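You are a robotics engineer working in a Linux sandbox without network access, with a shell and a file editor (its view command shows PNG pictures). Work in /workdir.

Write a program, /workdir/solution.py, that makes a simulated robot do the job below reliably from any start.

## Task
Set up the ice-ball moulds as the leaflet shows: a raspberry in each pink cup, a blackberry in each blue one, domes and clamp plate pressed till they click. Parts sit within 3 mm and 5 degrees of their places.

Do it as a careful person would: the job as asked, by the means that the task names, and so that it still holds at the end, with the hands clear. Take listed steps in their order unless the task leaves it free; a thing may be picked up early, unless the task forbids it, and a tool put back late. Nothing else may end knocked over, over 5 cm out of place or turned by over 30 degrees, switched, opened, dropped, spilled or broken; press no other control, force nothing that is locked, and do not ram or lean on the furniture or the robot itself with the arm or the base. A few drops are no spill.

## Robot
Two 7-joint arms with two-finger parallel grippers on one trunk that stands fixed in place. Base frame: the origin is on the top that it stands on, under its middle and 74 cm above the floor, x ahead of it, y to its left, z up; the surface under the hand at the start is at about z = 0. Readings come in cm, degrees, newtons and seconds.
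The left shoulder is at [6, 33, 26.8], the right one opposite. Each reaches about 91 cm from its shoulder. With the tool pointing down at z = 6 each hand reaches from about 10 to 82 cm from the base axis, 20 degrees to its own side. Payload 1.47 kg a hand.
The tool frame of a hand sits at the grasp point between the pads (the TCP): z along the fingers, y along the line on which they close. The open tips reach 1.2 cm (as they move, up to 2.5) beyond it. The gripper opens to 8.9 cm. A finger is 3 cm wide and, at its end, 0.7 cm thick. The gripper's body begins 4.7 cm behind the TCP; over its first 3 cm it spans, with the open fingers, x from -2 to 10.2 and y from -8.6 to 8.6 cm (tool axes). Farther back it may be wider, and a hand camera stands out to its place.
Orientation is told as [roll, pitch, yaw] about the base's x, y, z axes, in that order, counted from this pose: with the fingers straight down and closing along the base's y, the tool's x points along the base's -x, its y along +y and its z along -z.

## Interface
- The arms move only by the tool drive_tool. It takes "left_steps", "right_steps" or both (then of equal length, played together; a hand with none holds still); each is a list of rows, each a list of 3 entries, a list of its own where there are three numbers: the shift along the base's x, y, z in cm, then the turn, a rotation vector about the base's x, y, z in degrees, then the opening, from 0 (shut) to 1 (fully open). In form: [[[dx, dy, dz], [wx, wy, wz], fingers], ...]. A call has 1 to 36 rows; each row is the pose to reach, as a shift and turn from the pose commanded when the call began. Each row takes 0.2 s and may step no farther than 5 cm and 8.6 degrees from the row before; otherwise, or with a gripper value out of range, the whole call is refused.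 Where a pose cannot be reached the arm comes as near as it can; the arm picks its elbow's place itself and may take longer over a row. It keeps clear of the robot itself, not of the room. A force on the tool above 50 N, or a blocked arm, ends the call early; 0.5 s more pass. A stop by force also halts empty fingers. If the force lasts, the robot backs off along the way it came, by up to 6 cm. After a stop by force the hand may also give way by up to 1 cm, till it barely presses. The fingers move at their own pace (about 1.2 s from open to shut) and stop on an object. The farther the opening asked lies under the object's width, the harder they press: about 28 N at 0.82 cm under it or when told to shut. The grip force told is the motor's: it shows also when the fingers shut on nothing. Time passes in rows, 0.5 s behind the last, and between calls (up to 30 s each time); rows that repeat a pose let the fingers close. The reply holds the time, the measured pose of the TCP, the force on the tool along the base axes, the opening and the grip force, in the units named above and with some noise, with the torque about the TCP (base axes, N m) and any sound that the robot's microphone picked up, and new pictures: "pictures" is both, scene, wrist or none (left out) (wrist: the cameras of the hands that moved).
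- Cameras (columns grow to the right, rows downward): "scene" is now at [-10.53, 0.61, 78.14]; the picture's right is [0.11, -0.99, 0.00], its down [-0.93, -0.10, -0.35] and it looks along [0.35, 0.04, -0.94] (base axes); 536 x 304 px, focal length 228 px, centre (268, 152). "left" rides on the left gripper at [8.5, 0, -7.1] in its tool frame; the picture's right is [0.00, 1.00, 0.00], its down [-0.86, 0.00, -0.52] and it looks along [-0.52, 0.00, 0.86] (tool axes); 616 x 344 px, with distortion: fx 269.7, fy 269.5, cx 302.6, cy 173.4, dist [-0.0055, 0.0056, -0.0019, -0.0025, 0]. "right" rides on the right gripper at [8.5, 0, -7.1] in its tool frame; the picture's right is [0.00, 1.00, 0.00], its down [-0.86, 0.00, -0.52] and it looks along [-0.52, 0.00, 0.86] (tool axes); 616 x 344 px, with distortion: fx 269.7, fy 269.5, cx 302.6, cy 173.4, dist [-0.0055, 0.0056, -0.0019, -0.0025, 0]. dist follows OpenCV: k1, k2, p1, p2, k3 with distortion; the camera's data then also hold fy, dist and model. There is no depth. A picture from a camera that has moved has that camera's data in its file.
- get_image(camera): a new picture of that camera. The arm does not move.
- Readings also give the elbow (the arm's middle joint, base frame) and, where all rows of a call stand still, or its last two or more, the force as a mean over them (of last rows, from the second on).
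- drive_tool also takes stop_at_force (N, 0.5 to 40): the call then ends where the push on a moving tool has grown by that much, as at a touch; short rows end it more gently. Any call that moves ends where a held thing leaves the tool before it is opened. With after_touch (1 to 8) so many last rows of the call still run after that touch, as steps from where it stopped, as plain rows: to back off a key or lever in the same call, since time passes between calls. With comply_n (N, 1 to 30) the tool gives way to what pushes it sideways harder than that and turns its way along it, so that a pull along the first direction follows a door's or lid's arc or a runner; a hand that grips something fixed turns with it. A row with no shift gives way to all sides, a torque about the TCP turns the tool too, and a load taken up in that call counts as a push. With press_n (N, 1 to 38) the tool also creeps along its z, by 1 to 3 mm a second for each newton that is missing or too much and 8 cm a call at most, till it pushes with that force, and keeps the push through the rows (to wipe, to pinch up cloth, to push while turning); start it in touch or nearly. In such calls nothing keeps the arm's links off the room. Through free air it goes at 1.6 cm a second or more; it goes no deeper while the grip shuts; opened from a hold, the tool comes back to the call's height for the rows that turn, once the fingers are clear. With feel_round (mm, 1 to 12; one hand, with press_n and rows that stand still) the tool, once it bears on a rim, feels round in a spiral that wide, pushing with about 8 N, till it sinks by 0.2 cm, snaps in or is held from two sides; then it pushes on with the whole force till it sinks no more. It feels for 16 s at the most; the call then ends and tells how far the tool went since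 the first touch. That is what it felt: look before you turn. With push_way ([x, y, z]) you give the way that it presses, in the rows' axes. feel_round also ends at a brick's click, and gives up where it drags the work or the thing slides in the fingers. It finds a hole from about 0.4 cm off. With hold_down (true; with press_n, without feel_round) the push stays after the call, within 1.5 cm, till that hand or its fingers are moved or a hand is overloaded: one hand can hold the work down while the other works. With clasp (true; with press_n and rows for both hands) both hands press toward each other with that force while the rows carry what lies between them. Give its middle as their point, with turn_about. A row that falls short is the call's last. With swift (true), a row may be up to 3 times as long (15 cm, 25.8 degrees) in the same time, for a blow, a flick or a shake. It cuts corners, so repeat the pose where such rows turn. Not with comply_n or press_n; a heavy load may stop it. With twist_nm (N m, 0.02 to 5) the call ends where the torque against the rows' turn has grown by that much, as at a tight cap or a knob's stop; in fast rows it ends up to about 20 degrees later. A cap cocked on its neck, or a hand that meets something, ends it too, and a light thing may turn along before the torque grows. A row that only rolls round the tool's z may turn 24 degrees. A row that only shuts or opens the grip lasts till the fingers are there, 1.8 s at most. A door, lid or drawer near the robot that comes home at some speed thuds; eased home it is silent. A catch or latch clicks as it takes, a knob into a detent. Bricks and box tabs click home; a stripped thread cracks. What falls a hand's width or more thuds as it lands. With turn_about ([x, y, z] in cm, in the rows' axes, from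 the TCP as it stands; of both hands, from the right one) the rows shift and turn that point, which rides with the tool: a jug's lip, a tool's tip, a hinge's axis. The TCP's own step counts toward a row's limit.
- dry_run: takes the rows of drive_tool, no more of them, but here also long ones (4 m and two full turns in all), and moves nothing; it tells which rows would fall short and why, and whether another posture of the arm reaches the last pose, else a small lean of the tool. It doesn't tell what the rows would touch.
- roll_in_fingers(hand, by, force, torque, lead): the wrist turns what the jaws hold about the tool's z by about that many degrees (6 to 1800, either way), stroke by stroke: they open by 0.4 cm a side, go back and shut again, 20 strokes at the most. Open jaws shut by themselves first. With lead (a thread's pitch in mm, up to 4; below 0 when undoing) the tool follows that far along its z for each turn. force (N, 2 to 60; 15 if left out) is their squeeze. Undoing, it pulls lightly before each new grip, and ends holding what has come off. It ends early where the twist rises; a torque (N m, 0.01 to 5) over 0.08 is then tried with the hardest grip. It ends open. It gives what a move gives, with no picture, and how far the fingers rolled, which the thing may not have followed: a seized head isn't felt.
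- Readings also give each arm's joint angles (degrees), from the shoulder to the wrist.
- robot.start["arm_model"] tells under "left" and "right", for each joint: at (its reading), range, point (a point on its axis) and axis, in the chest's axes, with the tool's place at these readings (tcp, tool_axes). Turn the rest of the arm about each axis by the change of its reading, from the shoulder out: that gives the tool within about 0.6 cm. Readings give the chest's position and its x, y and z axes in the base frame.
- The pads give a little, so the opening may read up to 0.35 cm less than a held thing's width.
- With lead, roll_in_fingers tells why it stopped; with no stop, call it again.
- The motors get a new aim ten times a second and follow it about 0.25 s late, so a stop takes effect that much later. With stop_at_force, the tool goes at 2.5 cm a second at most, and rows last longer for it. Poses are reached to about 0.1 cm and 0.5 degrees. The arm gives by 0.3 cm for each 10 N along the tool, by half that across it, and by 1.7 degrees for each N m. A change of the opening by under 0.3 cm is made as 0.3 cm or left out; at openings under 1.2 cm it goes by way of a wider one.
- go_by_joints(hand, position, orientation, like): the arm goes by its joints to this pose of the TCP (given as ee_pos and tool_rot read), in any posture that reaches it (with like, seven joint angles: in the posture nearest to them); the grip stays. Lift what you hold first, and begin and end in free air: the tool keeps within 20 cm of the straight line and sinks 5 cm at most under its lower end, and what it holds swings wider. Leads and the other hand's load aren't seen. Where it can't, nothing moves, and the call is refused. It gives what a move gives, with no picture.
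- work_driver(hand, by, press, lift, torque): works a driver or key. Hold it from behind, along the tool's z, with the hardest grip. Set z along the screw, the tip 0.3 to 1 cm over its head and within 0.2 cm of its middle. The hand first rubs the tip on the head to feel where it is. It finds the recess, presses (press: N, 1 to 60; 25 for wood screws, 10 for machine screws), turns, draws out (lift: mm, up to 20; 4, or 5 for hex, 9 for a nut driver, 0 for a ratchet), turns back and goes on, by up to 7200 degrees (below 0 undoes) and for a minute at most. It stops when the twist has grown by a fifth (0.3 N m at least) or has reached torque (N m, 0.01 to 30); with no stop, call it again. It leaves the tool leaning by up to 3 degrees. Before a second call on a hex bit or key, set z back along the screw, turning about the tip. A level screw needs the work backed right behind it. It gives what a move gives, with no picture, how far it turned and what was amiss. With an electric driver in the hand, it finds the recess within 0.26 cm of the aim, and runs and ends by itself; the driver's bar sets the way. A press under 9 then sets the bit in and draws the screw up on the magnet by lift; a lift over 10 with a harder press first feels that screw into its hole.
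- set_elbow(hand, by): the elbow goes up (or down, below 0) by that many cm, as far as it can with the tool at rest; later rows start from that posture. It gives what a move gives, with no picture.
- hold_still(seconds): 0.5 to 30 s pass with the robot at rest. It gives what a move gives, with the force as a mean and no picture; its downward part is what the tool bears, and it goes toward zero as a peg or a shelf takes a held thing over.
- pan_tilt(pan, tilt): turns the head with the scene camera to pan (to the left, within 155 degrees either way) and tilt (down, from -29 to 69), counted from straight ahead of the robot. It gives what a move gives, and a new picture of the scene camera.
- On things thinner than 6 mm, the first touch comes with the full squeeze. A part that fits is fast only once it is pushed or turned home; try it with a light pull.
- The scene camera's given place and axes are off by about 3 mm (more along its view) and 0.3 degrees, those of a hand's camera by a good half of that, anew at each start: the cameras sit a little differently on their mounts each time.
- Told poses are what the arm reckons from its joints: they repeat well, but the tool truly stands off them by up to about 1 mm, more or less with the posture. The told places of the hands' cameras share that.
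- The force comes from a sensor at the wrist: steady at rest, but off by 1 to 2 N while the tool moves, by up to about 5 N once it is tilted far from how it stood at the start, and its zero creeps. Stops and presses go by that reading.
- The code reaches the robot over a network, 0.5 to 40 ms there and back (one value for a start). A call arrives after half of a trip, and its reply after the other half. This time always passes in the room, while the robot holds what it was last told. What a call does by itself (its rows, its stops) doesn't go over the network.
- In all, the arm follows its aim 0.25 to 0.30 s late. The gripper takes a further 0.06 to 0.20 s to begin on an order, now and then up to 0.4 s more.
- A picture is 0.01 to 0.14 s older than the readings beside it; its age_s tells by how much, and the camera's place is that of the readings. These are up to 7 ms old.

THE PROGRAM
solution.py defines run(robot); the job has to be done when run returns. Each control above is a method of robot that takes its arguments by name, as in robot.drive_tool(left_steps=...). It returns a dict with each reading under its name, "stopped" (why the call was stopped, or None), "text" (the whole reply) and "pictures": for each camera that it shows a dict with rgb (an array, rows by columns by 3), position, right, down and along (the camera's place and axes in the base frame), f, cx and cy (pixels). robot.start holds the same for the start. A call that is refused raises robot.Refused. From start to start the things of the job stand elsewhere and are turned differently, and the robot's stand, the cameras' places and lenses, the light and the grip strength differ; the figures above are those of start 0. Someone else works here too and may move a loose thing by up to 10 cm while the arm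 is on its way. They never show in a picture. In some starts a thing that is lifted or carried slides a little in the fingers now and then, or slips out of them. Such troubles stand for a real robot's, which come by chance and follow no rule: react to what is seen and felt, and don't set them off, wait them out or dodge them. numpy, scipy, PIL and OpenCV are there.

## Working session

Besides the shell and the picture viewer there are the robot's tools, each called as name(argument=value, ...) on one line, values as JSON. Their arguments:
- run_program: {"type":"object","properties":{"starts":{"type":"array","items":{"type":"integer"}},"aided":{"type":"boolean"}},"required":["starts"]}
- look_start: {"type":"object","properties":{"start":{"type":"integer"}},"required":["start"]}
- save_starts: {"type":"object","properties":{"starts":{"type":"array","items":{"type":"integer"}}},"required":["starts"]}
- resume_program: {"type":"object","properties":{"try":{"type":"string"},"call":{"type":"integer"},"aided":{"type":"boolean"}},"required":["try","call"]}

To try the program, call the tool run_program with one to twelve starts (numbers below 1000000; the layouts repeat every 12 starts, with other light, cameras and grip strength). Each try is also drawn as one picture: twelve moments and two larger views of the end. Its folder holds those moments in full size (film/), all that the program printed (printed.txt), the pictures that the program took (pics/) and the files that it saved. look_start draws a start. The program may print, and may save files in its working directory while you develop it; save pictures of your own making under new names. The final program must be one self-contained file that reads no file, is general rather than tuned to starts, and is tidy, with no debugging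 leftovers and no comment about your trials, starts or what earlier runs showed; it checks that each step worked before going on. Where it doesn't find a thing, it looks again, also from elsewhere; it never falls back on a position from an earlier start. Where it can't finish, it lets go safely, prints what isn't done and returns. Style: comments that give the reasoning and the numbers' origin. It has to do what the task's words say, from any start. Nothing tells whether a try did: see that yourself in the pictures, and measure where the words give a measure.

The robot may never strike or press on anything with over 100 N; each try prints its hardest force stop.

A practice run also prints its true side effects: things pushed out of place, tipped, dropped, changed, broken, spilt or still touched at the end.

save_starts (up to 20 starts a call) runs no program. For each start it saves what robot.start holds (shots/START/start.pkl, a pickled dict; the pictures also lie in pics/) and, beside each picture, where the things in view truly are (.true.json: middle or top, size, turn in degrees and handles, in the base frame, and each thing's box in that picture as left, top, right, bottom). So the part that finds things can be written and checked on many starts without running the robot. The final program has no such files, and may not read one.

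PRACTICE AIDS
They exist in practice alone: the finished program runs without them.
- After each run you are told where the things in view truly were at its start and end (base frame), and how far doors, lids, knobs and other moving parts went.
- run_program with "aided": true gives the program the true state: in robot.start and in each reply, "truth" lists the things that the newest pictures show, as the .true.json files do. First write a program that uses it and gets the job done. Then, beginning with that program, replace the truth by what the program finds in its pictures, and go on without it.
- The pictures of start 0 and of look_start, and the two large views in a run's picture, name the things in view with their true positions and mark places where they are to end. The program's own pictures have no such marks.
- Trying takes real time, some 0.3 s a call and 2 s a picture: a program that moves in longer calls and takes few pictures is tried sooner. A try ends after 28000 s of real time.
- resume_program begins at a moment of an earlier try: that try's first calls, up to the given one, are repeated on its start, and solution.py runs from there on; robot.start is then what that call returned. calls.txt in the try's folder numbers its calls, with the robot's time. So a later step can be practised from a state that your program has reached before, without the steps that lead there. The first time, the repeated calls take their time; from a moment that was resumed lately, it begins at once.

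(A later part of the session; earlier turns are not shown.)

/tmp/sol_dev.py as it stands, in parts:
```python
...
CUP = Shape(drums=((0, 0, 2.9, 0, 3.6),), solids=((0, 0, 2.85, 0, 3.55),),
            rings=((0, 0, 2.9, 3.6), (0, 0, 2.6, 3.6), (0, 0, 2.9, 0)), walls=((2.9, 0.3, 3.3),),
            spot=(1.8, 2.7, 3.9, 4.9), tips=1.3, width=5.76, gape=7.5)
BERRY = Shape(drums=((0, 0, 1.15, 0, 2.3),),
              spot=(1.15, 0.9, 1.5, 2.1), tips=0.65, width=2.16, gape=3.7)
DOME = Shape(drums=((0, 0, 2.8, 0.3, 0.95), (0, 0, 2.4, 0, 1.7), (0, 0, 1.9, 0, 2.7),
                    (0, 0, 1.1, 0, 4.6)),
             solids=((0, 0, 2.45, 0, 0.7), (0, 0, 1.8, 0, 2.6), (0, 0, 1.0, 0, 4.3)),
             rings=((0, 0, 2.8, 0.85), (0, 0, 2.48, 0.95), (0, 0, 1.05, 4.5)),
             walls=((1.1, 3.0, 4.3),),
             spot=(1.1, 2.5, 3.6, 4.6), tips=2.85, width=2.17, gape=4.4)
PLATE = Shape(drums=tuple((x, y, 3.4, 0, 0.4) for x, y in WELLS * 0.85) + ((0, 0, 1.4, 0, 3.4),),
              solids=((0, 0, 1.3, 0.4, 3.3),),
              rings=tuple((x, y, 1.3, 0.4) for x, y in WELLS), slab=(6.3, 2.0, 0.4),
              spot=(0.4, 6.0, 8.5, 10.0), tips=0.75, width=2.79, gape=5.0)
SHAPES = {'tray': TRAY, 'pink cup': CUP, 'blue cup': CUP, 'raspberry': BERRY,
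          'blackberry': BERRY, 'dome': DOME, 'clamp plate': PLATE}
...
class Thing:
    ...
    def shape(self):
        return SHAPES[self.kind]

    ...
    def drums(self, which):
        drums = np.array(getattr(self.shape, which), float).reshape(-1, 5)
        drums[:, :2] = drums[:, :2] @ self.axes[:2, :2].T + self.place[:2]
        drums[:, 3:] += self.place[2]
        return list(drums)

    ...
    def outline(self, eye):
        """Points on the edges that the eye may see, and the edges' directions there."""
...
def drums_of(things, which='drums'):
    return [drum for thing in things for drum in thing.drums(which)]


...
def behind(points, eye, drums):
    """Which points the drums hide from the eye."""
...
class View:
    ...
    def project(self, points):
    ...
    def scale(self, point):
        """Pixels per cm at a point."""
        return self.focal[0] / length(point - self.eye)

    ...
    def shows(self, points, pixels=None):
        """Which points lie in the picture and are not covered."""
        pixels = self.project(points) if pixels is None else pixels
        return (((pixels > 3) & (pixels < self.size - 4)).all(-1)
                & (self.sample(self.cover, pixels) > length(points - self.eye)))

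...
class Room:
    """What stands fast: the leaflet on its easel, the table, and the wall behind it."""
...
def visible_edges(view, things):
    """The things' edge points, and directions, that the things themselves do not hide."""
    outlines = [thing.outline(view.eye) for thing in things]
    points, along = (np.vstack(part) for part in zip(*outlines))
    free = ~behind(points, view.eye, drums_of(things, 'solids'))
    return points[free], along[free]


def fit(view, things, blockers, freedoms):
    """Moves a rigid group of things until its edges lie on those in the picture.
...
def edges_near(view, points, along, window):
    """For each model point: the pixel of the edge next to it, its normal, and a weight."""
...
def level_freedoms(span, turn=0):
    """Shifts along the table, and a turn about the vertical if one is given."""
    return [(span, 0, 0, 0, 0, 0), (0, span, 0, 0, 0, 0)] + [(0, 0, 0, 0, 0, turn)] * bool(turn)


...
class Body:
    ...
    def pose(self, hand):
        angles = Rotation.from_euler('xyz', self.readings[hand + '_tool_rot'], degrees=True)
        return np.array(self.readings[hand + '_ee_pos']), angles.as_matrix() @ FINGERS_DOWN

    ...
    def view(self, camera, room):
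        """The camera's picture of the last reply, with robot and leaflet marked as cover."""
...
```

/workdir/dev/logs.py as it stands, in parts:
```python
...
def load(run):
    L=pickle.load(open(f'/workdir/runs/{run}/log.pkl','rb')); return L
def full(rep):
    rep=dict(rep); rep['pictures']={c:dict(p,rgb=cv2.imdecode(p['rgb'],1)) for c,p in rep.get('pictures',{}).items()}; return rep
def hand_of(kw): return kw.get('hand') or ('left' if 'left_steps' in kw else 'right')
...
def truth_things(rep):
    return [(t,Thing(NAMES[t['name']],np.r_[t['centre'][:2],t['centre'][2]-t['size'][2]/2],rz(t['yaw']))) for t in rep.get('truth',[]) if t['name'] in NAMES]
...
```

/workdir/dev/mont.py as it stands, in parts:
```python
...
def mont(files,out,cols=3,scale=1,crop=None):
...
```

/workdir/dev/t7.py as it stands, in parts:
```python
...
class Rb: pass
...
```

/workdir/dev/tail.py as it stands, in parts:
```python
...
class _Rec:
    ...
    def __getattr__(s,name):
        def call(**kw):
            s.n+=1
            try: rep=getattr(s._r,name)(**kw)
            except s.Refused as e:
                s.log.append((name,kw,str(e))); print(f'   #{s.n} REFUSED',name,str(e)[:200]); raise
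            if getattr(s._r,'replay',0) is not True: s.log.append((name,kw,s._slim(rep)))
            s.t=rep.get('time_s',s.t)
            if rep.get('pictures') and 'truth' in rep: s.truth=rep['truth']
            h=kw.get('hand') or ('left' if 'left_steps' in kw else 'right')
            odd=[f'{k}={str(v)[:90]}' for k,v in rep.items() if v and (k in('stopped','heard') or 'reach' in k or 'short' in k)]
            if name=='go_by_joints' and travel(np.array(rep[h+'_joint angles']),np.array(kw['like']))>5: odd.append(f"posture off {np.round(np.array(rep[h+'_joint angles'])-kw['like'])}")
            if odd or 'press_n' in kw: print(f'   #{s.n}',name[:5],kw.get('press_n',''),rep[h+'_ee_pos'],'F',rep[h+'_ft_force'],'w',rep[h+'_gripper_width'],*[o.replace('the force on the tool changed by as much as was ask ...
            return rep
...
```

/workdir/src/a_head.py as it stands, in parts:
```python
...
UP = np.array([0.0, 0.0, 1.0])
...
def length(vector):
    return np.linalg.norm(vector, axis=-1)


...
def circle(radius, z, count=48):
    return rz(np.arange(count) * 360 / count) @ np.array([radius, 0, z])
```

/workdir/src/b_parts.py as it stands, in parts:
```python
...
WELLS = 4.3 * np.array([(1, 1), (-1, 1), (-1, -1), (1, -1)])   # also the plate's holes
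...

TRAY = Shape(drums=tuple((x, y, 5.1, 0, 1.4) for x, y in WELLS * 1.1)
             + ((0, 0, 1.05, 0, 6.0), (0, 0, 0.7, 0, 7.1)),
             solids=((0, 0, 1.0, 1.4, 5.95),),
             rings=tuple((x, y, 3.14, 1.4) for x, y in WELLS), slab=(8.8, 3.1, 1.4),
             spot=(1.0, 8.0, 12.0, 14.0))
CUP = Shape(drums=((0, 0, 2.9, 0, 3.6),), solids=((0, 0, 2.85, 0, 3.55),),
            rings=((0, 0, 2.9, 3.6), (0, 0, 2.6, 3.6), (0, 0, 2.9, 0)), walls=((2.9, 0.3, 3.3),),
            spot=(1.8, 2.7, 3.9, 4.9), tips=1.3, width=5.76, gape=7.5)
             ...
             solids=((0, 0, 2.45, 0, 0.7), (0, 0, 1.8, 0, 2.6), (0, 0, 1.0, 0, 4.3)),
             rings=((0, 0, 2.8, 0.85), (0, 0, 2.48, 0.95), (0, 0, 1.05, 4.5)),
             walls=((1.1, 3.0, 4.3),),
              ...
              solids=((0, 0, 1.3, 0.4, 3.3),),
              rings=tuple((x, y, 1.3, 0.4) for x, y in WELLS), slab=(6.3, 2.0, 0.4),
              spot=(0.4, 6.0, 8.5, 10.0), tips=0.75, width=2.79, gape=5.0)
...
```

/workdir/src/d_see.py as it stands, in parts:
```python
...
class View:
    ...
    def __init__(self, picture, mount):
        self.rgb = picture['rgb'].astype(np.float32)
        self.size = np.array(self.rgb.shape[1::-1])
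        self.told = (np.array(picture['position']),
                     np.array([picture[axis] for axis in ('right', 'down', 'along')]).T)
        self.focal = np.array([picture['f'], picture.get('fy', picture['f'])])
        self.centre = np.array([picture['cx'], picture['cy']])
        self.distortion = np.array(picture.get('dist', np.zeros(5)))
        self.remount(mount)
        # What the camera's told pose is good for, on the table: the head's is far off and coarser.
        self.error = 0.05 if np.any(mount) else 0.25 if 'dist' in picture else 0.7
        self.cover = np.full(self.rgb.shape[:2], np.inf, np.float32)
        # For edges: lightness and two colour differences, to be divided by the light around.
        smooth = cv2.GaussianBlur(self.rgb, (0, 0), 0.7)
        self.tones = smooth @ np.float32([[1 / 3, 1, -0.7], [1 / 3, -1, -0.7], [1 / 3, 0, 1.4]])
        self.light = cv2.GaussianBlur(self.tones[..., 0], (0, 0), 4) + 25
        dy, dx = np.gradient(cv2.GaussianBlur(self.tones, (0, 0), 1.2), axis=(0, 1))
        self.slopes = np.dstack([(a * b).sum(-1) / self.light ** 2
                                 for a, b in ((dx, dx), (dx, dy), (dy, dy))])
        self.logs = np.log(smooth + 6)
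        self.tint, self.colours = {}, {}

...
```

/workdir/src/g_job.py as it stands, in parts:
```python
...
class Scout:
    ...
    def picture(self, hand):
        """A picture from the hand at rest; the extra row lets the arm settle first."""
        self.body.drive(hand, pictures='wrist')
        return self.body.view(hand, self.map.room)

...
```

```bash
cd /workdir; cat > dev/v1.py <<'E'
exec(open('dev/logs.py').read().split("if __name__=='__main__' and")[0])
import re
def mounts_of(run):
    import os
    f=f'runs/{run}/detail.txt'; f=f if os.path.exists(f) else f'runs/{run}/printed.txt'
    M={}; hand=None
    for l in open(f):
        m=re.search(r'choose (\w+)',l)
        if m: hand=m[1]
        m=re.search(r'mount \d+ \[(.*)\]',l)
        if m: M[hand]=np.array([float(x) for x in m[1].split()])
    return M
def body_at(L,n,M):
    rb=Rb(); rb.start=full(L[0][2]); b=Body(rb); b.readings=full(L[n][2])
    for h in M: b.mounts[h]=M[h]
    return b
def zoom(v,things,sc=4,half=(80,65),col=(0,255,0),gain=1.6):
    c=v.project(things[0].place+1.8*UP); x0,y0=np.int32(c-half)
    im=cv2.warpAffine(np.uint8(np.clip(255*(v.rgb[...,::-1]/255)**(1/gain),0,255)),np.float32([[sc,0,-sc*x0+(sc-1)/2],[0,sc,-sc*y0+(sc-1)/2]]),(2*half[0]*sc,2*half[1]*sc),flags=cv2.INTER_CUBIC)
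    for th in things:
        P,_=visible_edges(v,[th])
        for u in v.project(P[v.shows(P)]): cv2.circle(im,tuple(np.int32((u-(x0,y0)+.5)*sc)),1,col,-1)
    return im
def true_near_tool(L,n,b,h,kind=None):
    T=[(t,th) for t,th in truth_things(L[n][2]) if th.kind!='tray' and (kind is None or kind in th.kind)]
    return min(T,key=lambda x:length(x[1].place-b.pose(h)[0]))
if __name__=='__main__' and len(sys.argv)>1:
    ims=[]
    for a in sys.argv[1:]:
        run,ns=a.split(':'); L=load(run); M=mounts_of(run)
        for n in map(int,ns.split(',')):
            b=body_at(L,n,M); h=hand_of(L[n][1]); v=b.view(h,Room()); t,th=true_near_tool(L,n,b,h); print(t)
            ims.append(zoom(v,[th]))
    mont(ims,'view/a.png',3,0.85)
E
python3 dev/v1.py 021_start1:25,30 021_start11:25,33 021_start8:27,35 | cut -c1-250
```

```text
{'name': 'pink mould cup', 'centre': [20.8, 6.4, 1.8], 'size': [5.8, 5.8, 3.6], 'yaw': 28.0, 'tilt': 0, 'foot_top_z': [0.0, 3.6]}
{'name': 'pink mould cup', 'centre': [40.2, -9.3, 11.1], 'size': [5.8, 5.8, 3.6], 'yaw': -56.0, 'tilt': 0, 'foot_top_z': [9.3, 12.9]}
{'name': 'pink mould cup', 'centre': [39.5, 62.0, 1.8], 'size': [5.8, 5.8, 3.6], 'yaw': 30.0, 'tilt': 0, 'foot_top_z': [0.0, 3.6]}
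{'name': 'pink mould cup', 'centre': [42.0, 12.1, 4.1], 'size': [5.8, 5.8, 3.6], 'yaw': -79.0, 'tilt': 0, 'foot_top_z': [2.2, 5.9]}
{'name': 'pink mould cup', 'centre': [31.1, 54.4, 1.8], 'size': [5.8, 5.8, 3.6], 'yaw': 160.0, 'tilt': 0, 'foot_top_z': [0.0, 3.6]}
{'name': 'pink mould cup', 'centre': [36.5, 9.5, 4.1], 'size': [5.8, 5.8, 3.6], 'yaw': 51.0, 'tilt': 0, 'foot_top_z': [2.3, 5.9]}
```

View /workdir/view/a.png

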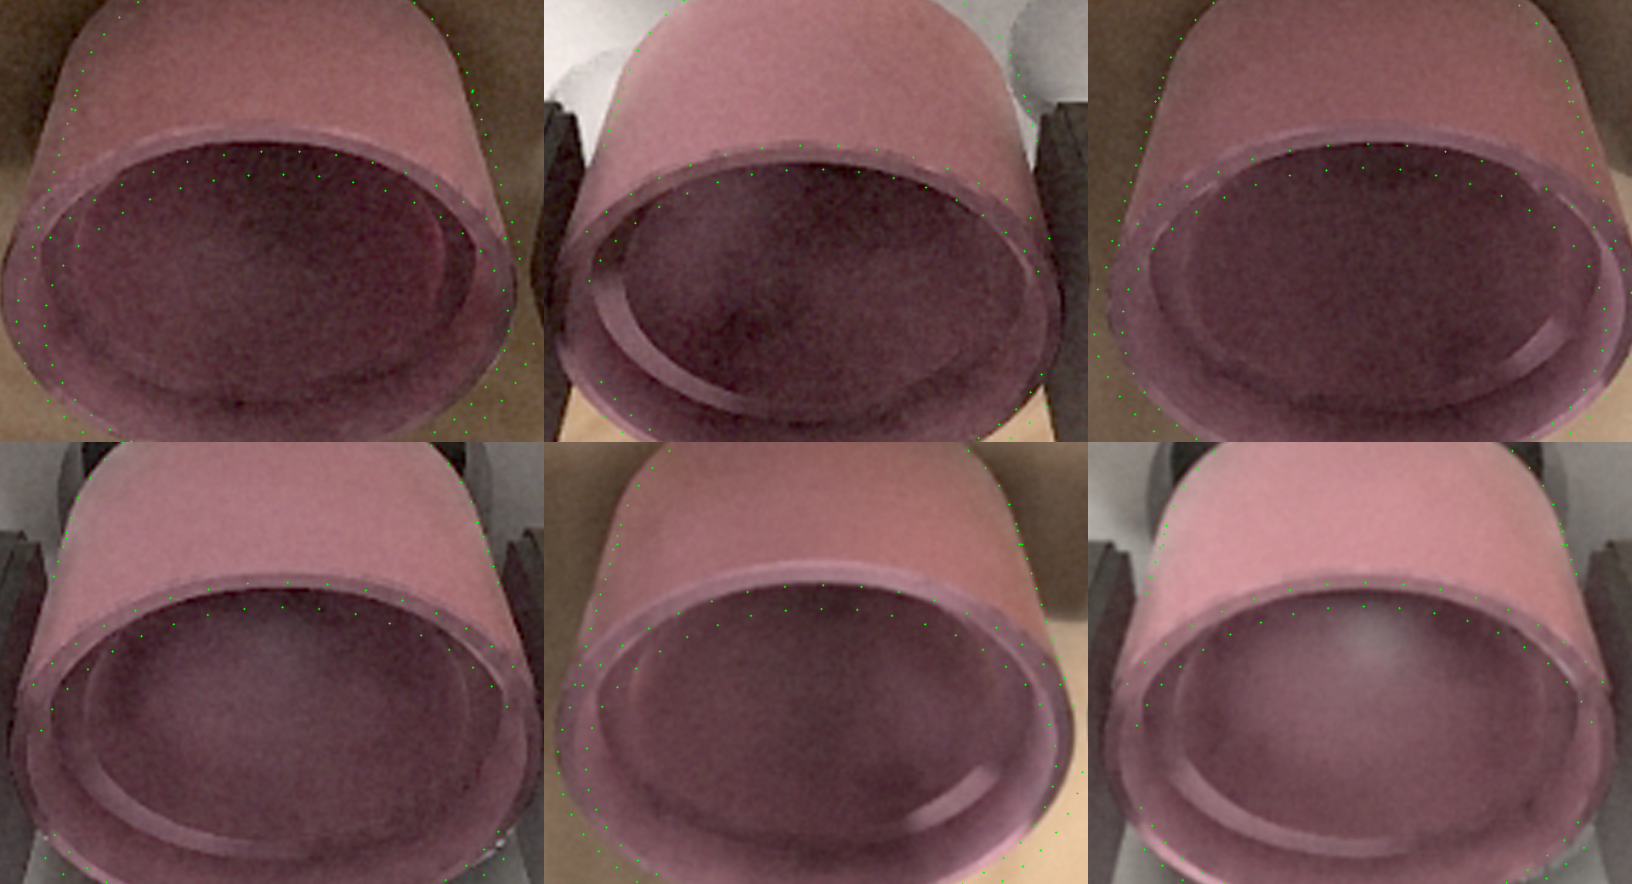

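```bash
cd /workdir; grep -h "mount" runs/021*/printed.txt runs/010*/printed.txt | sed 's/[][]//g' | awk '{print $2,$3,$4,$5,$6,$7,$8}' > /tmp/m.txt; python3 -c "
import numpy as np; m=np.loadtxt('/tmp/m.txt'); print(m); print(m.mean(0).round(2),m.std(0).round(2))"; python3 - <<'E'
import pickle
st=pickle.load(open('/workdir/shots/0/start.pkl','rb'))
print({k:v for k,v in st['pictures']['left'].items() if k!='rgb'})
st=pickle.load(open('/workdir/shots/13/start.pkl','rb'))
print({k:v for k,v in st['pictures']['left'].items() if k!='rgb'}, st['left_ee_pos'])
E
```

```text
[[ 4.    0.05 -0.11  0.24 -0.4  -0.04  0.02]
 [ 4.    0.07  0.01  0.21 -0.18  0.06  0.12]
 [ 4.    0.23 -0.26  0.3  -0.07 -0.06 -0.01]
 [ 4.   -0.06 -0.17  0.26 -0.27  0.01 -0.  ]
 [ 4.   -0.11 -0.16  0.46 -0.4   0.11 -0.  ]
 [ 4.   -0.02 -0.28  0.18 -0.2   0.09 -0.15]
 [ 4.    0.18 -0.17  0.07 -0.05 -0.13  0.04]
 [ 4.   -0.11 -0.11 -0.07 -0.29  0.18  0.01]
 [ 4.   -0.07 -0.19 -0.1  -0.09 -0.01 -0.15]
 [ 4.    0.23 -0.25  0.05 -0.25 -0.13  0.07]
 [ 4.    0.03 -0.07 -0.17 -0.11  0.14  0.03]
 [ 3.   -0.07 -0.2   0.27  0.01  0.03 -0.19]
 [ 4.    0.07 -0.11  0.26 -0.44 -0.26  0.15]
 [ 4.    0.01 -0.07  0.2  -0.29 -0.08  0.02]
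 [ 4.    0.14  0.03  0.14 -0.37  0.05  0.12]
 [ 4.   -0.03 -0.21  0.03 -0.24 -0.07  0.03]
 [ 4.    0.02  0.03  0.08 -0.16 -0.1   0.  ]
 [ 3.    0.19 -0.23  0.02 -0.09 -0.03  0.25]
 [ 3.   -0.04 -0.01  0.22 -0.05 -0.16 -0.1 ]]
[ 3.84  0.04 -0.13  0.14 -0.21 -0.02  0.01] [0.36 0.11 0.1  0.15 0.13 0.11 0.11]
{'position': array([25.37, 41.25, 41.43]), 'right': array([0.0018, 1.    , 0.    ]), 'down': array([ 0.856 , -0.0016,  0.5169]), 'along': array([ 5.169e-01, -8.000e-04, -8.560e-01]), 'f': 269.7, 'cx': 302.6, 'cy': 173.4, 'fy': 269.5, 'dist': array([-0.0055,  0.0056, -0.0019, -0.0025,  0.    ]), 'model': 'radial', 'age_s': 0.047}
{'position': array([37.72, -2.71, 34.44]), 'right': array([ 9.e-04,  1.e+00, -9.e-04]), 'down': array([ 8.562e-01, -3.000e-04,  5.167e-01]), 'along': array([ 0.5167, -0.0012, -0.8562]), 'f': 269.7, 'cx': 302.6, 'cy': 173.4, 'fy': 269.5, 'dist': array([-0.0055,  0.0056, -0.0019, -0.0025,  0.    ]), 'model': 'radial', 'age_s': 0.047} [46.19, -2.71, 27.31]
```

```bash
cd /workdir; cat > dev/ba.py <<'E'
"""bundle adjustment of the part models on logged pictures with truth"""
exec(open('dev/v1.py').read().split("if __name__=='__main__' and len(sys.argv)>1")[0])
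import dataclasses,scipy.sparse as sp, scipy.sparse.linalg as sl, os
def features(th,eye):
    sh=th.shape; out=[]; keep=S.SHAPES[th.kind]
    def one(label,**k):
        S.SHAPES[th.kind]=dataclasses.replace(sh,**{**dict(rings=(),walls=(),slab=()),**k}); P,A=th.outline(eye); S.SHAPES[th.kind]=keep
        return label,P,A
    nm=th.kind.split()[-1]
    for i,r in enumerate(sh.rings): out.append(one(f'{nm} ring r{r[2]} z{r[3]}',rings=(r,)))
    for w in sh.walls: out.append(one(f'{nm} wall r{w[0]}',walls=(w,)))
    if sh.slab:
        l,P,A=one('',slab=sh.slab); loc=(P-th.place)@th.axes; top=loc[:,2]>0.1; side=np.abs(np.abs(loc[:,:2]).max(1)-sh.slab[0])<1e-6
        for a,an in((top,'top'),(~top,'foot')):
            for b,bn in((side,'side'),(~side,'corner')): out.append((f'{nm} {an} {bn}',P[a&b],A[a&b]))
    return out
cols={}; prior={}
def col(k,s):
    if k not in cols: cols[k]=len(cols); prior[k]=s
    return cols[k]
rows=[];ci=[];val=[];rhs=[];W=[];lab=[]
MF='/tmp/mounts.pkl'; MM=pickle.load(open(MF,'rb')) if os.path.exists(MF) else {}
rng=np.random.default_rng(0)
for run in sys.argv[1:]:
    L=load(run); M=mounts_of(run); M={h:MM.get((run,h),M[h]) for h in M}; MM.update({(run,h):M[h] for h in M}); last=None; cnt={}
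    for n,(name,kw,r) in enumerate(L):
        if isinstance(r,str) or kw.get('pictures')!='wrist': continue
        h=hand_of(kw)
        if h not in M: continue
        key=(h,*np.round(np.array(r[h+'_ee_pos'])/2),round(r[h+'_gripper_width']/2)); cnt[key]=cnt.get(key,0)+1
        if cnt[key]>2: continue
        b=body_at(L,n,M); v=b.view(h,Room()); T=truth_things(r)
        for t,th in T:
            if th.shape is BERRY or t.get('tilt',0)>0 or v.scale(th.place)<8: continue
            th.place[2]=t['foot_top_z'][0] if th.kind!='tray' else 0
            blockers=drums_of([o for _,o in T if o is not th and o.kind!='tray'])+drums_of([o for _,o in T if o is not th and o.kind=='tray'],'solids')
            if th.shape is CUP and any(o.shape is DOME and length(o.place[:2]-th.place[:2])<1 for _,o in T): continue
            if th.shape is DOME and any(o.shape is PLATE and length(o.place[:2]-th.place[:2])<8 for _,o in T): continue
            f,share=fit(v,[th],blockers,level_freedoms(0.2,1*bool(th.shape.slab)))
            if share<0.35: continue
            for label,P,A in features(f,v.eye):
                if not len(P): continue
                ok=v.shows(P)&~behind(P,v.eye,blockers)&~behind(P,v.eye,f.drums('solids')); ok&=rng.random(len(P))<0.5
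                if ok.sum()<2: continue
                P,A=P[ok],A[ok]; tg,N,w=edges_near(v,P,A,2.5)
                P0=(P-f.place)@f.axes@th.axes.T+th.place
                def d(D): return ((v.project(P0+0.01*D)-v.project(P0))*N).sum(-1)/0.01
                out=np.cross(A,UP) if 'wall' not in label else (P-f.place)*(1,1,0)/length((P-f.place)*(1,1,0))[:,None]
                J=[(col((label,'r'),.3),d(out)),(col(('px',0),.5),N[:,0]),(col(('px',1),.5),N[:,1])]
                if 'wall' not in label: J.append((col((label.replace(' side','').replace(' corner',''),'z'),.3 if 'foot' not in label and 'z0' !=label[-2:] else .1),d(UP)))
                for k in range(3):
                    e=np.eye(3)[k]
                    J+=[(col((run,h,k),.11),d(-v.axes[:,k])),(col((run,h,3+k),.11),d(-np.cross(np.radians(v.axes[:,k]),P0-v.eye))),(col((run,n,k),.07),d(e)),(col((run,n,id(th),k),.03),d(e))]
                J.append((col((run,n,id(th),'yaw'),.3),d(np.cross(np.radians(UP),P0-th.place))))
                idx=len(rhs)+np.arange(len(P))
                for c,x in J: rows+=list(idx); ci+=[c]*len(P); val+=list(x)
                rhs+=list(((tg-v.project(P0))*N).sum(-1)); W+=list(w); lab+=[label]*len(P)
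        keepalive=globals().setdefault('KA',[]).append(T)
A=sp.csr_matrix((val,(rows,ci)),shape=(len(rhs),len(cols))); rhs=np.array(rhs); W=np.array(W); lab=np.array(lab)
ps=np.array([prior[k] for k in cols]); x0=np.array([-MM[k[:2]][k[2]] if k[:2] in MM else 0 for k in cols]); w=W.copy()
for it in range(6):
    B=sp.diags(w/1.5)@A; x=sl.spsolve((B.T@B+sp.diags(1/ps**2)).tocsc(),B.T@(w/1.5*rhs)+x0/ps**2); res=rhs-A@x; w=W/np.sqrt(1+(res/0.5)**2)
for k in cols:
    if len(k)==2: m=np.char.startswith(lab,str(k[0])); print(k,f'{x[cols[k]]:+.3f}',*([f'n{m.sum()} w{W[m].mean():.2f} med|res| {np.median(np.abs(res[m&(W>.5)])):.2f}'] if m.any() and k[1]=='r' else []))
for k in MM:
    if (*k,0) in cols: MM[k]=MM[k]+[x[cols[(*k,j)]] for j in range(6)]
m=np.array([MM[k] for k in MM if (*k,0) in cols]); print('mounts',m.mean(0).round(2),m.std(0).round(2)); pickle.dump(MM,open(MF,'wb'))
print('pic offsets',[(np.mean(a).round(3),np.std(a).round(3)) for a in ([x[cols[k]] for k in cols if len(k)==3 and isinstance(k[1],int) and k[2]==j] for j in range(3))])
E
rm -f /tmp/mounts.pkl; time python3 dev/ba.py 021_start0 021_start5 021_start6 021_start8 021_start9 021_start11 021_start3
```

```text
('tray ring r3.14 z1.4', 'r') -0.005 n17747 w0.95 med|res| 0.26
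('px', 0) -0.391
('px', 1) -0.498
('tray ring r3.14 z1.4', 'z') +0.277
('tray top side', 'r') -0.015 n13508 w0.99 med|res| 0.15
('tray top', 'z') +0.251
('tray top corner', 'r') -0.031 n4148 w0.98 med|res| 0.25
('cup ring r2.9 z3.6', 'r') -0.006 n17077 w0.94 med|res| 0.27
('cup ring r2.9 z3.6', 'z') +0.054
('cup ring r2.6 z3.6', 'r') +0.050 n16182 w0.86 med|res| 0.37
('cup ring r2.6 z3.6', 'z') +0.092
('cup ring r2.9 z0', 'r') +0.001 n8312 w0.68 med|res| 0.82
('cup ring r2.9 z0', 'z') +0.134
('cup wall r2.9', 'r') -0.001 n6785 w0.96 med|res| 0.34
('dome ring r2.8 z0.85', 'r') +0.026 n9387 w0.98 med|res| 0.46
('dome ring r2.8 z0.85', 'z') +0.118
('dome ring r2.48 z0.95', 'r') -0.009 n8093 w0.94 med|res| 0.76
('dome ring r2.48 z0.95', 'z') +0.126
('dome ring r1.05 z4.5', 'r') -0.006 n5579 w0.89 med|res| 0.67
('dome ring r1.05 z4.5', 'z') +0.111
('dome wall r1.1', 'r') -0.006 n1874 w0.98 med|res| 0.46
('tray foot side', 'r') -0.014 n3217 w0.91 med|res| 0.33
('tray foot', 'z') +0.161
('tray foot corner', 'r') -0.022 n562 w0.89 med|res| 0.49
('plate ring r1.3 z0.4', 'r') -0.027 n2553 w0.97 med|res| 0.26
('plate ring r1.3 z0.4', 'z') +0.103
('plate top side', 'r') -0.027 n2176 w0.95 med|res| 0.16
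('plate top', 'z') +0.163
('plate top corner', 'r') -0.049 n651 w0.86 med|res| 0.23
('plate foot side', 'r') -0.031 n601 w0.85 med|res| 0.32
('plate foot', 'z') +0.122
('plate foot corner', 'r') -0.066 n89 w0.97 med|res| 0.17
mounts [ 0.01  0.   -0.03  0.02 -0.02  0.02] [0.09 0.11 0.21 0.1  0.07 0.1 ]
pic offsets [(np.float64(-0.035), np.float64(0.066)), (np.float64(-0.036), np.float64(0.071)), (np.float64(0.0), np.float64(0.024))]
real	2m0.289s
user	1m54.033s
sys	0m3.621s
```

```bash
cd /workdir; python3 - <<'E'
p='src/d_see.py'; s=open(p).read()
s=s.replace("self.centre = np.array([picture['cx'], picture['cy']])","self.centre = np.array([picture['cx'], picture['cy']]) - 0.5   # counted from pixel middles")
open(p,'w').write(s)
p='src/b_parts.py'; s=open(p).read()
s=s.replace("5.1, 0, 1.4)","5.1, 0, 1.5)").replace("1.0, 1.4, 5.95","1.0, 1.5, 5.95").replace("3.14, 1.4) for x, y in WELLS), slab=(8.8, 3.1, 1.4)","3.14, 1.52) for x, y in WELLS), slab=(8.79, 3.13, 1.52)").replace("(0, 0, 2.6, 3.6)","(0, 0, 2.65, 3.6)").replace("(0, 0, 2.8, 0.85)","(0, 0, 2.82, 0.85)").replace("1.3, 0.4) for x, y in WELLS), slab=(6.3, 2.0, 0.4)","1.28, 0.4) for x, y in WELLS), slab=(6.28, 2.05, 0.4)")
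open(p,'w').write(s)
E
sed -i 's/J=\[(col((label,.r.),.3),d(out)),/J=[(col(("global","z"),.3),d(UP)),(col((label,"r"),.3),d(out)),/; s/else .1),d(UP)/else .01),d(UP)/' dev/ba.py
time python3 dev/ba.py 021_start0 021_start5 021_start6 021_start8 021_start9 021_start11 021_start3 021_start1 021_start7 021_start10
sed -i 's/half=(80,65)/half=(105,85)/; s/sc=4,/sc=3,/' dev/v1.py; sed -i "s|^    return M$|    MM=pickle.load(open('/tmp/mounts.pkl','rb')) if os.path.exists('/tmp/mounts.pkl') else {}\n    return {h:MM.get((run,h),M[h]) for h in M}|" dev/v1.py;  python3 dev/v1.py 021_start1:25,30 021_start11:33,233,236 021_start8:369 >/dev/null
```

```text
('global', 'z') +0.153
('tray ring r3.14 z1.52', 'r') -0.005 n21119 w0.96 med|res| 0.26
('px', 0) +0.019
('px', 1) +0.113
('tray ring r3.14 z1.52', 'z') +0.028
('tray top side', 'r') -0.004 n15375 w0.99 med|res| 0.15
('tray top', 'z') +0.001
('tray top corner', 'r') -0.008 n4779 w0.97 med|res| 0.29
('cup ring r2.9 z3.6', 'r') -0.006 n19146 w0.97 med|res| 0.28
('cup ring r2.9 z3.6', 'z') -0.085
('cup ring r2.65 z3.6', 'r') +0.005 n18260 w0.87 med|res| 0.38
('cup ring r2.65 z3.6', 'z') -0.044
('cup ring r2.9 z0', 'r') -0.016 n9737 w0.71 med|res| 0.76
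('cup ring r2.9 z0', 'z') +0.021
('cup wall r2.9', 'r') -0.003 n7636 w0.97 med|res| 0.31
('dome ring r2.82 z0.85', 'r') +0.007 n10121 w0.97 med|res| 0.52
('dome ring r2.82 z0.85', 'z') -0.048
('dome ring r2.48 z0.95', 'r') -0.019 n8677 w0.94 med|res| 0.76
('dome ring r2.48 z0.95', 'z') -0.030
('dome ring r1.05 z4.5', 'r') -0.002 n6023 w0.88 med|res| 0.69
('dome ring r1.05 z4.5', 'z') -0.053
('dome wall r1.1', 'r') -0.008 n2018 w0.98 med|res| 0.46
('tray foot side', 'r') -0.008 n3514 w0.93 med|res| 0.31
('tray foot', 'z') -0.018
('tray foot corner', 'r') -0.007 n636 w0.94 med|res| 0.49
('plate ring r1.28 z0.4', 'r') -0.009 n2490 w0.97 med|res| 0.21
('plate ring r1.28 z0.4', 'z') -0.043
('plate top side', 'r') -0.007 n2194 w0.88 med|res| 0.14
('plate top', 'z') +0.028
('plate top corner', 'r') -0.013 n656 w0.88 med|res| 0.23
('plate foot side', 'r') -0.005 n633 w0.91 med|res| 0.33
('plate foot', 'z') -0.002
('plate foot corner', 'r') -0.024 n77 w0.95 med|res| 0.23
mounts [ 0.01  0.   -0.02  0.01 -0.03  0.02] [0.12 0.11 0.2  0.09 0.07 0.1 ]
pic offsets [(np.float64(-0.033), np.float64(0.065)), (np.float64(-0.033), np.float64(0.072)), (np.float64(0.0), np.float64(0.023))]
real	2m21.336s
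user	2m14.266s
sys	0m3.770s
```

View /workdir/view/a.png

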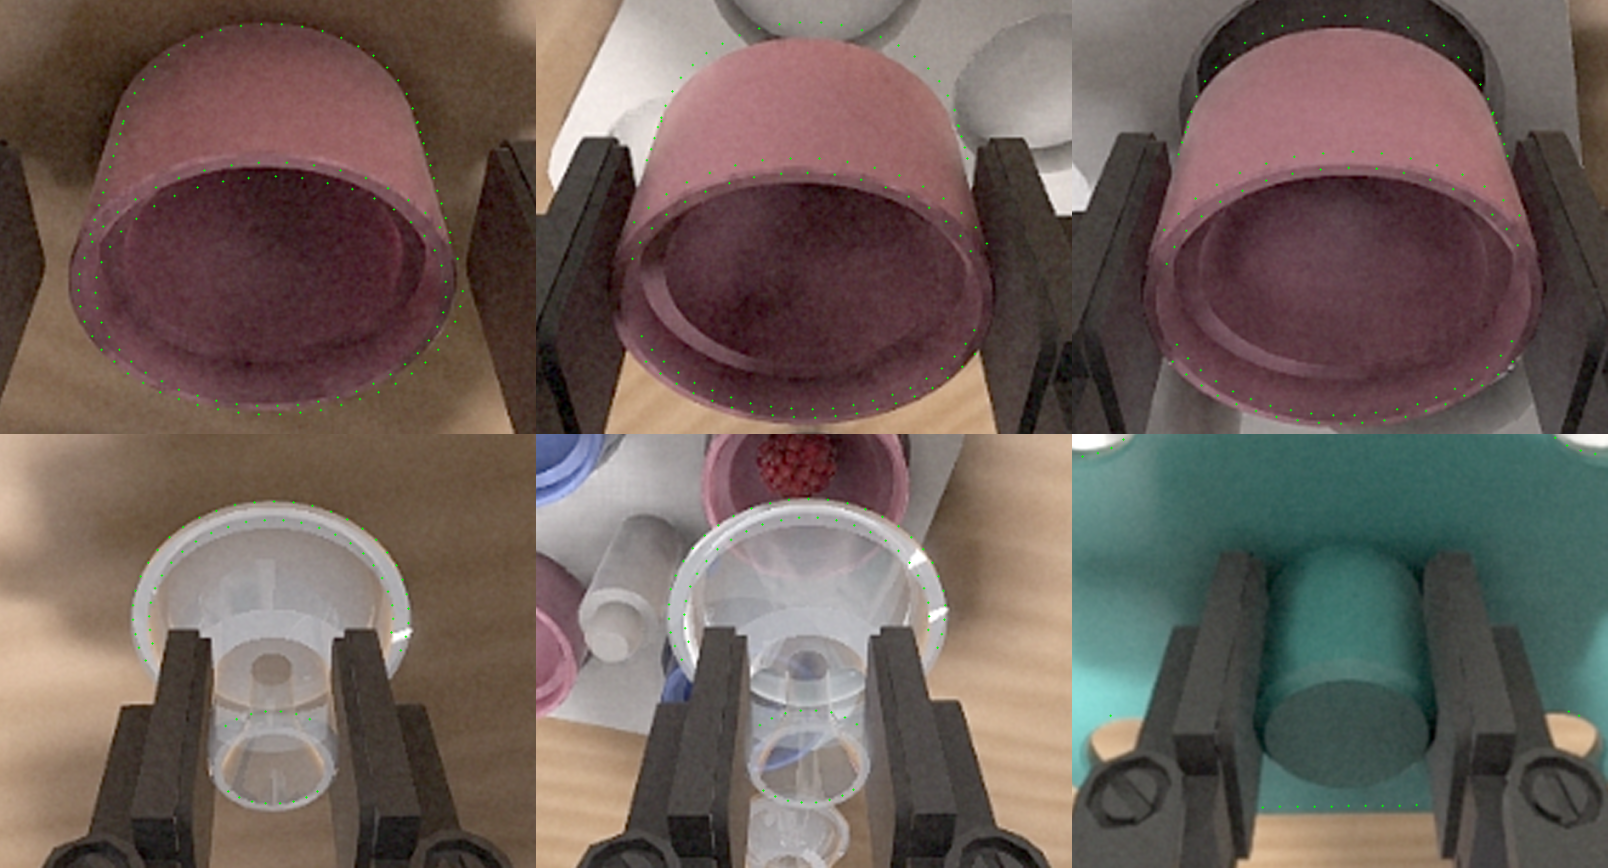

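```bash
cd /workdir
python3 dev/logs.py 021_start5 show 259 268 | cut -c1-190; grep -n -B12 "raspberry is not in" runs/021_start10/printed.txt | cut -c1-150; python3 dev/logs.py 021_start0 show 345 351 | cut -c1-190;  python3 dev/logs.py 021_start9 show 545 548 | cut -c1-190; grep -B6 -A3 "blue cup is not in" runs/021_start3/printed.txt | cut -c1-150
```

```text
259 drive r t401.2 rows 4 d[0. 0. 0.] ask 2.01 {} -> [10.74, 17.65, 3.84] F [0.3, 0.5, -0.2] w 2.08 0.8  
260 drive r t402.0 rows 1 d[0. 0. 0.] ask 2.01 {} -> [10.74, 17.66, 3.84] F [0.5, 0.4, 0.0] w 2.08 0.1  
261 drive r t402.7 rows 1 d[0. 0. 0.] ask 2.01 {} -> [10.74, 17.66, 3.84] F [0.3, 0.5, -0.1] w 2.08 0.4  
262 drive r t403.4 rows 1 d[0. 0. 0.] ask 2.01 {} -> [10.74, 17.65, 3.84] F [0.3, 0.5, -0.3] w 2.08 0.0  
263 drive r t404.6 rows 2 d[0. 0. 0.] ask 2.70 {} -> [10.74, 17.65, 3.84] F [0.1, 0.4, -0.2] w 2.68 0.0  
264 drive r t406.3 rows 4 d[0. 0. 0.] ask 1.96 {} -> [10.74, 17.65, 3.83] F [0.3, 0.1, 0.0] w 2.33 1.2  stopped in row 4 (right hand): the held thing left the tool; the comma
265 drive r t407.0 rows 1 d[0. 0. 0.] ask 1.96 {'pictures': 'wrist'} -> [10.74, 17.65, 3.83] F [0.0, 0.4, -0.3] w 1.96 0.1  
266 drive r t409.1 rows 7 d[ 2.52 -0.07  9.37] ask 1.96 {} -> [13.25, 17.57, 13.17] F [0.3, 0.0, -0.4] w 1.96 0.1  
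267 drive r t409.8 rows 1 d[0. 0. 0.] ask 1.96 {} -> [13.27, 17.58, 13.17] F [0.2, -0.2, -0.6] w 1.96 0.2  
268 drive r t410.5 rows 1 d[0. 0. 0.] ask 1.96 {} -> [13.26, 17.58, 13.16] F [-0.2, -0.3, -0.5] w 1.96 0.0  
114-     #169 fit tray 0.47 s15 d[ 0.07 -0.05  0.  ] err [-0.1  -0.06  0.05] yaw 0.5
115-     #177 fit tray 0.53 s12 d[-0.03  0.1   0.  ] err [-0.14  0.04  0.05] yaw 0.4
116-#177 t=285 === raspberry [-4.3 -4.3  1.1]
117-  #177 choose left [23.4 27.3  0.4] score 0.85 cost 3.8 tilt 15 [ 17. -33.   0. 162.   1.  67.   2.] err [-0.09 -0.02 -0.05]
118-     #180 fit raspberry 0.86 s13 d[ 0.05 -0.02  0.  ] err [ 0.09 -0.   -0.05]
119-     #183 fit raspberry 0.67 s21 d[-0.1  -0.03  0.  ] err [-0.01 -0.03 -0.05]
120-     #196 closed ask 2.01 2.09 0.8
121-     #200 fit raspberry 0.60 s21 d[-0.01 -0.05  0.  ] err [-0.   -0.03 -0.05]
122-     #200 inhand true-believed (tool) [-0.01  0.03 -0.05] tilt 0
123-     #209 fit raspberry 0.40 s21 d[-0.05 -0.05  0.  ] err [-0.08 -0.02 -0.04]
124-     #209 inhand true-believed (tool) [-0.02 -0.04 -0.03] tilt 0
125-     #209 fit tray 0.47 s12 d[ 0.11 -0.09  0.  ] err [-0.02 -0.05  0.05] yaw 1.0
126:raspberry: the raspberry is not in the fingers
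345 drive r t569.4 rows 19 d[ 0.02 -0.04 -9.29] ask 5.00 {'stop_at_force': 4.0} -> [32.54, -28.31, 3.17] F [0.2, 0.6, 1.3] w 5.0 0.1  
346 drive r t570.2 rows 1 d[0. 0. 0.] ask 5.00 {'pictures': 'wrist'} -> [32.53, -28.32, 3.18] F [0.2, 0.5, 1.2] w 5.0 0.1  
347 drive r t572.6 rows 4 d[0. 0. 0.] ask 1.89 {} -> [32.53, -28.31, 3.18] F [0.3, 0.8, 1.4] w 2.79 23.1  
348 drive r t573.4 rows 1 d[0. 0. 0.] ask 1.89 {'pictures': 'wrist'} -> [32.53, -28.32, 3.18] F [-0.2, 0.9, 1.5] w 2.79 23.6  
349 drive r t575.5 rows 7 d[-0.04  0.06  9.34] ask 1.89 {} -> [32.53, -28.28, 12.63] F [-0.1, 0.7, 1.1] w 2.75 0.5 thud 
350 go_by r t576.1  {} -> [32.52, -28.28, 12.62] F [-0.2, 0.8, 1.0] w 1.87 0.1  stopped (right hand): the held thing left the tool; the commanded pose
351 pan_t r t577.2  {'pan': 0, 'tilt': 66} -> [32.53, -28.28, 12.62] F [-0.1, 0.8, 0.9] w 1.87 0.0  
545 drive r t856.3 rows 1 d[0. 0. 0.] ask 5.00 {'pictures': 'wrist'} -> [64.39, -35.3, 3.26] F [0.3, -0.3, 0.2] w 5.0 0.1  
546 drive r t858.4 rows 4 d[0. 0. 0.] ask 1.89 {} -> [64.39, -35.3, 3.25] F [0.4, -0.3, 0.3] w 2.8 22.8  
547 drive r t859.2 rows 1 d[0. 0. 0.] ask 1.89 {'pictures': 'wrist'} -> [64.39, -35.3, 3.25] F [-0.1, -0.2, 0.9] w 2.8 23.4  
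548 drive r t861.4 rows 7 d[-0.04 -0.11  9.23] ask 1.89 {} -> [64.34, -35.42, 12.49] F [0.4, -0.3, 0.1] w 1.89 0.1  stopped in row 7 (right hand): the held thing left the tool; the comma
  mount 4 [ 0.18 -0.17  0.07 -0.05 -0.13  0.04]
     #197 fit tray 0.63 s9 d[ 0.03 -0.04  0.  ] err [-0.04 -0.02  0.05] yaw 0.0
     #197 fit blue cup 0.86 s11 d[-0. -0.  0.] err [-0.14 -0.11  0.  ]
   #199 drive  [18.15, -27.83, 7.89] F [0.0, -0.1, 0.0] w 7.48 right hand out of reach, approached as far as the arm can=row 13 (row 13: the arm would
     #200 fit blue cup 0.62 s15 d[-0.03  0.03  0.  ] err [-0.17 -0.08  0.  ]
     #201 closed ask 4.86 4.88 0.0
blue cup: the blue cup is not in the fingers
     #203 fit tray 0.84 s2 d[0.58 0.3  0.  ] err [0.53 0.28 0.05] yaw -0.3
  #203 survey done; missing [] [('dome', 64.5, -30.9, 0.77, 0.7), ('clamp plate', 45.7, -63.3, 0.83, 0.6), ('dome', 48.0, -31.8, 0.87, 0.5), ('dome', 
  #203 choose right [ 16.6 -26.4   0. ] score 0.90 cost 7.1 tilt 30 [ 61.   6.   8. 141. 167. -62. -12.] err [0.74 0.04 0.  ]
--
   #208 go_by  [16.56, -20.56, 13.2] F [0.1, -0.1, -0.2] w 7.48 posture off [-9.  0. 10.  0. -1. -0.  2.]
     #209 fit tray 0.61 s9 d[ 0.08 -0.19  0.  ] err [ 0.03 -0.21  0.05] yaw 0.6
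     #209 fit blue cup 0.86 s11 d[ 0.02 -0.01  0.  ] err [-0.13 -0.22  0.  ]
   #211 drive  [15.76, -25.19, 5.73] F [-0.1, -0.2, -0.1] w 7.48 right hand out of reach, approached as far as the arm can=row 19 (row 19: the arm wou
     #212 fit blue cup 0.52 s17 d[-0.04 -0.03  0.  ] err [-0.17 -0.26  0.  ]
     #213 closed ask 4.86 5.44 15.9
blue cup: the blue cup is not in the fingers
     #220 fit tray 0.72 s6 d[-0.24  0.01  0.  ] err [-0.21 -0.2   0.05] yaw 0.2
  #220 survey done; missing [] [('dome', 64.5, -30.9, 0.77, 0.7), ('clamp plate', 45.7, -63.3, 0.83, 0.6), ('dome', 61.0, -49.6, 0.83, 0.7), ('raspber
  #220 choose left [ 17.2 -16.9   0. ] score 0.92 cost 2.9 tilt 15 [ 38.  31.  40.  98. -10.  68.  50.] err [-0.51 -0.47  0.  ]
```

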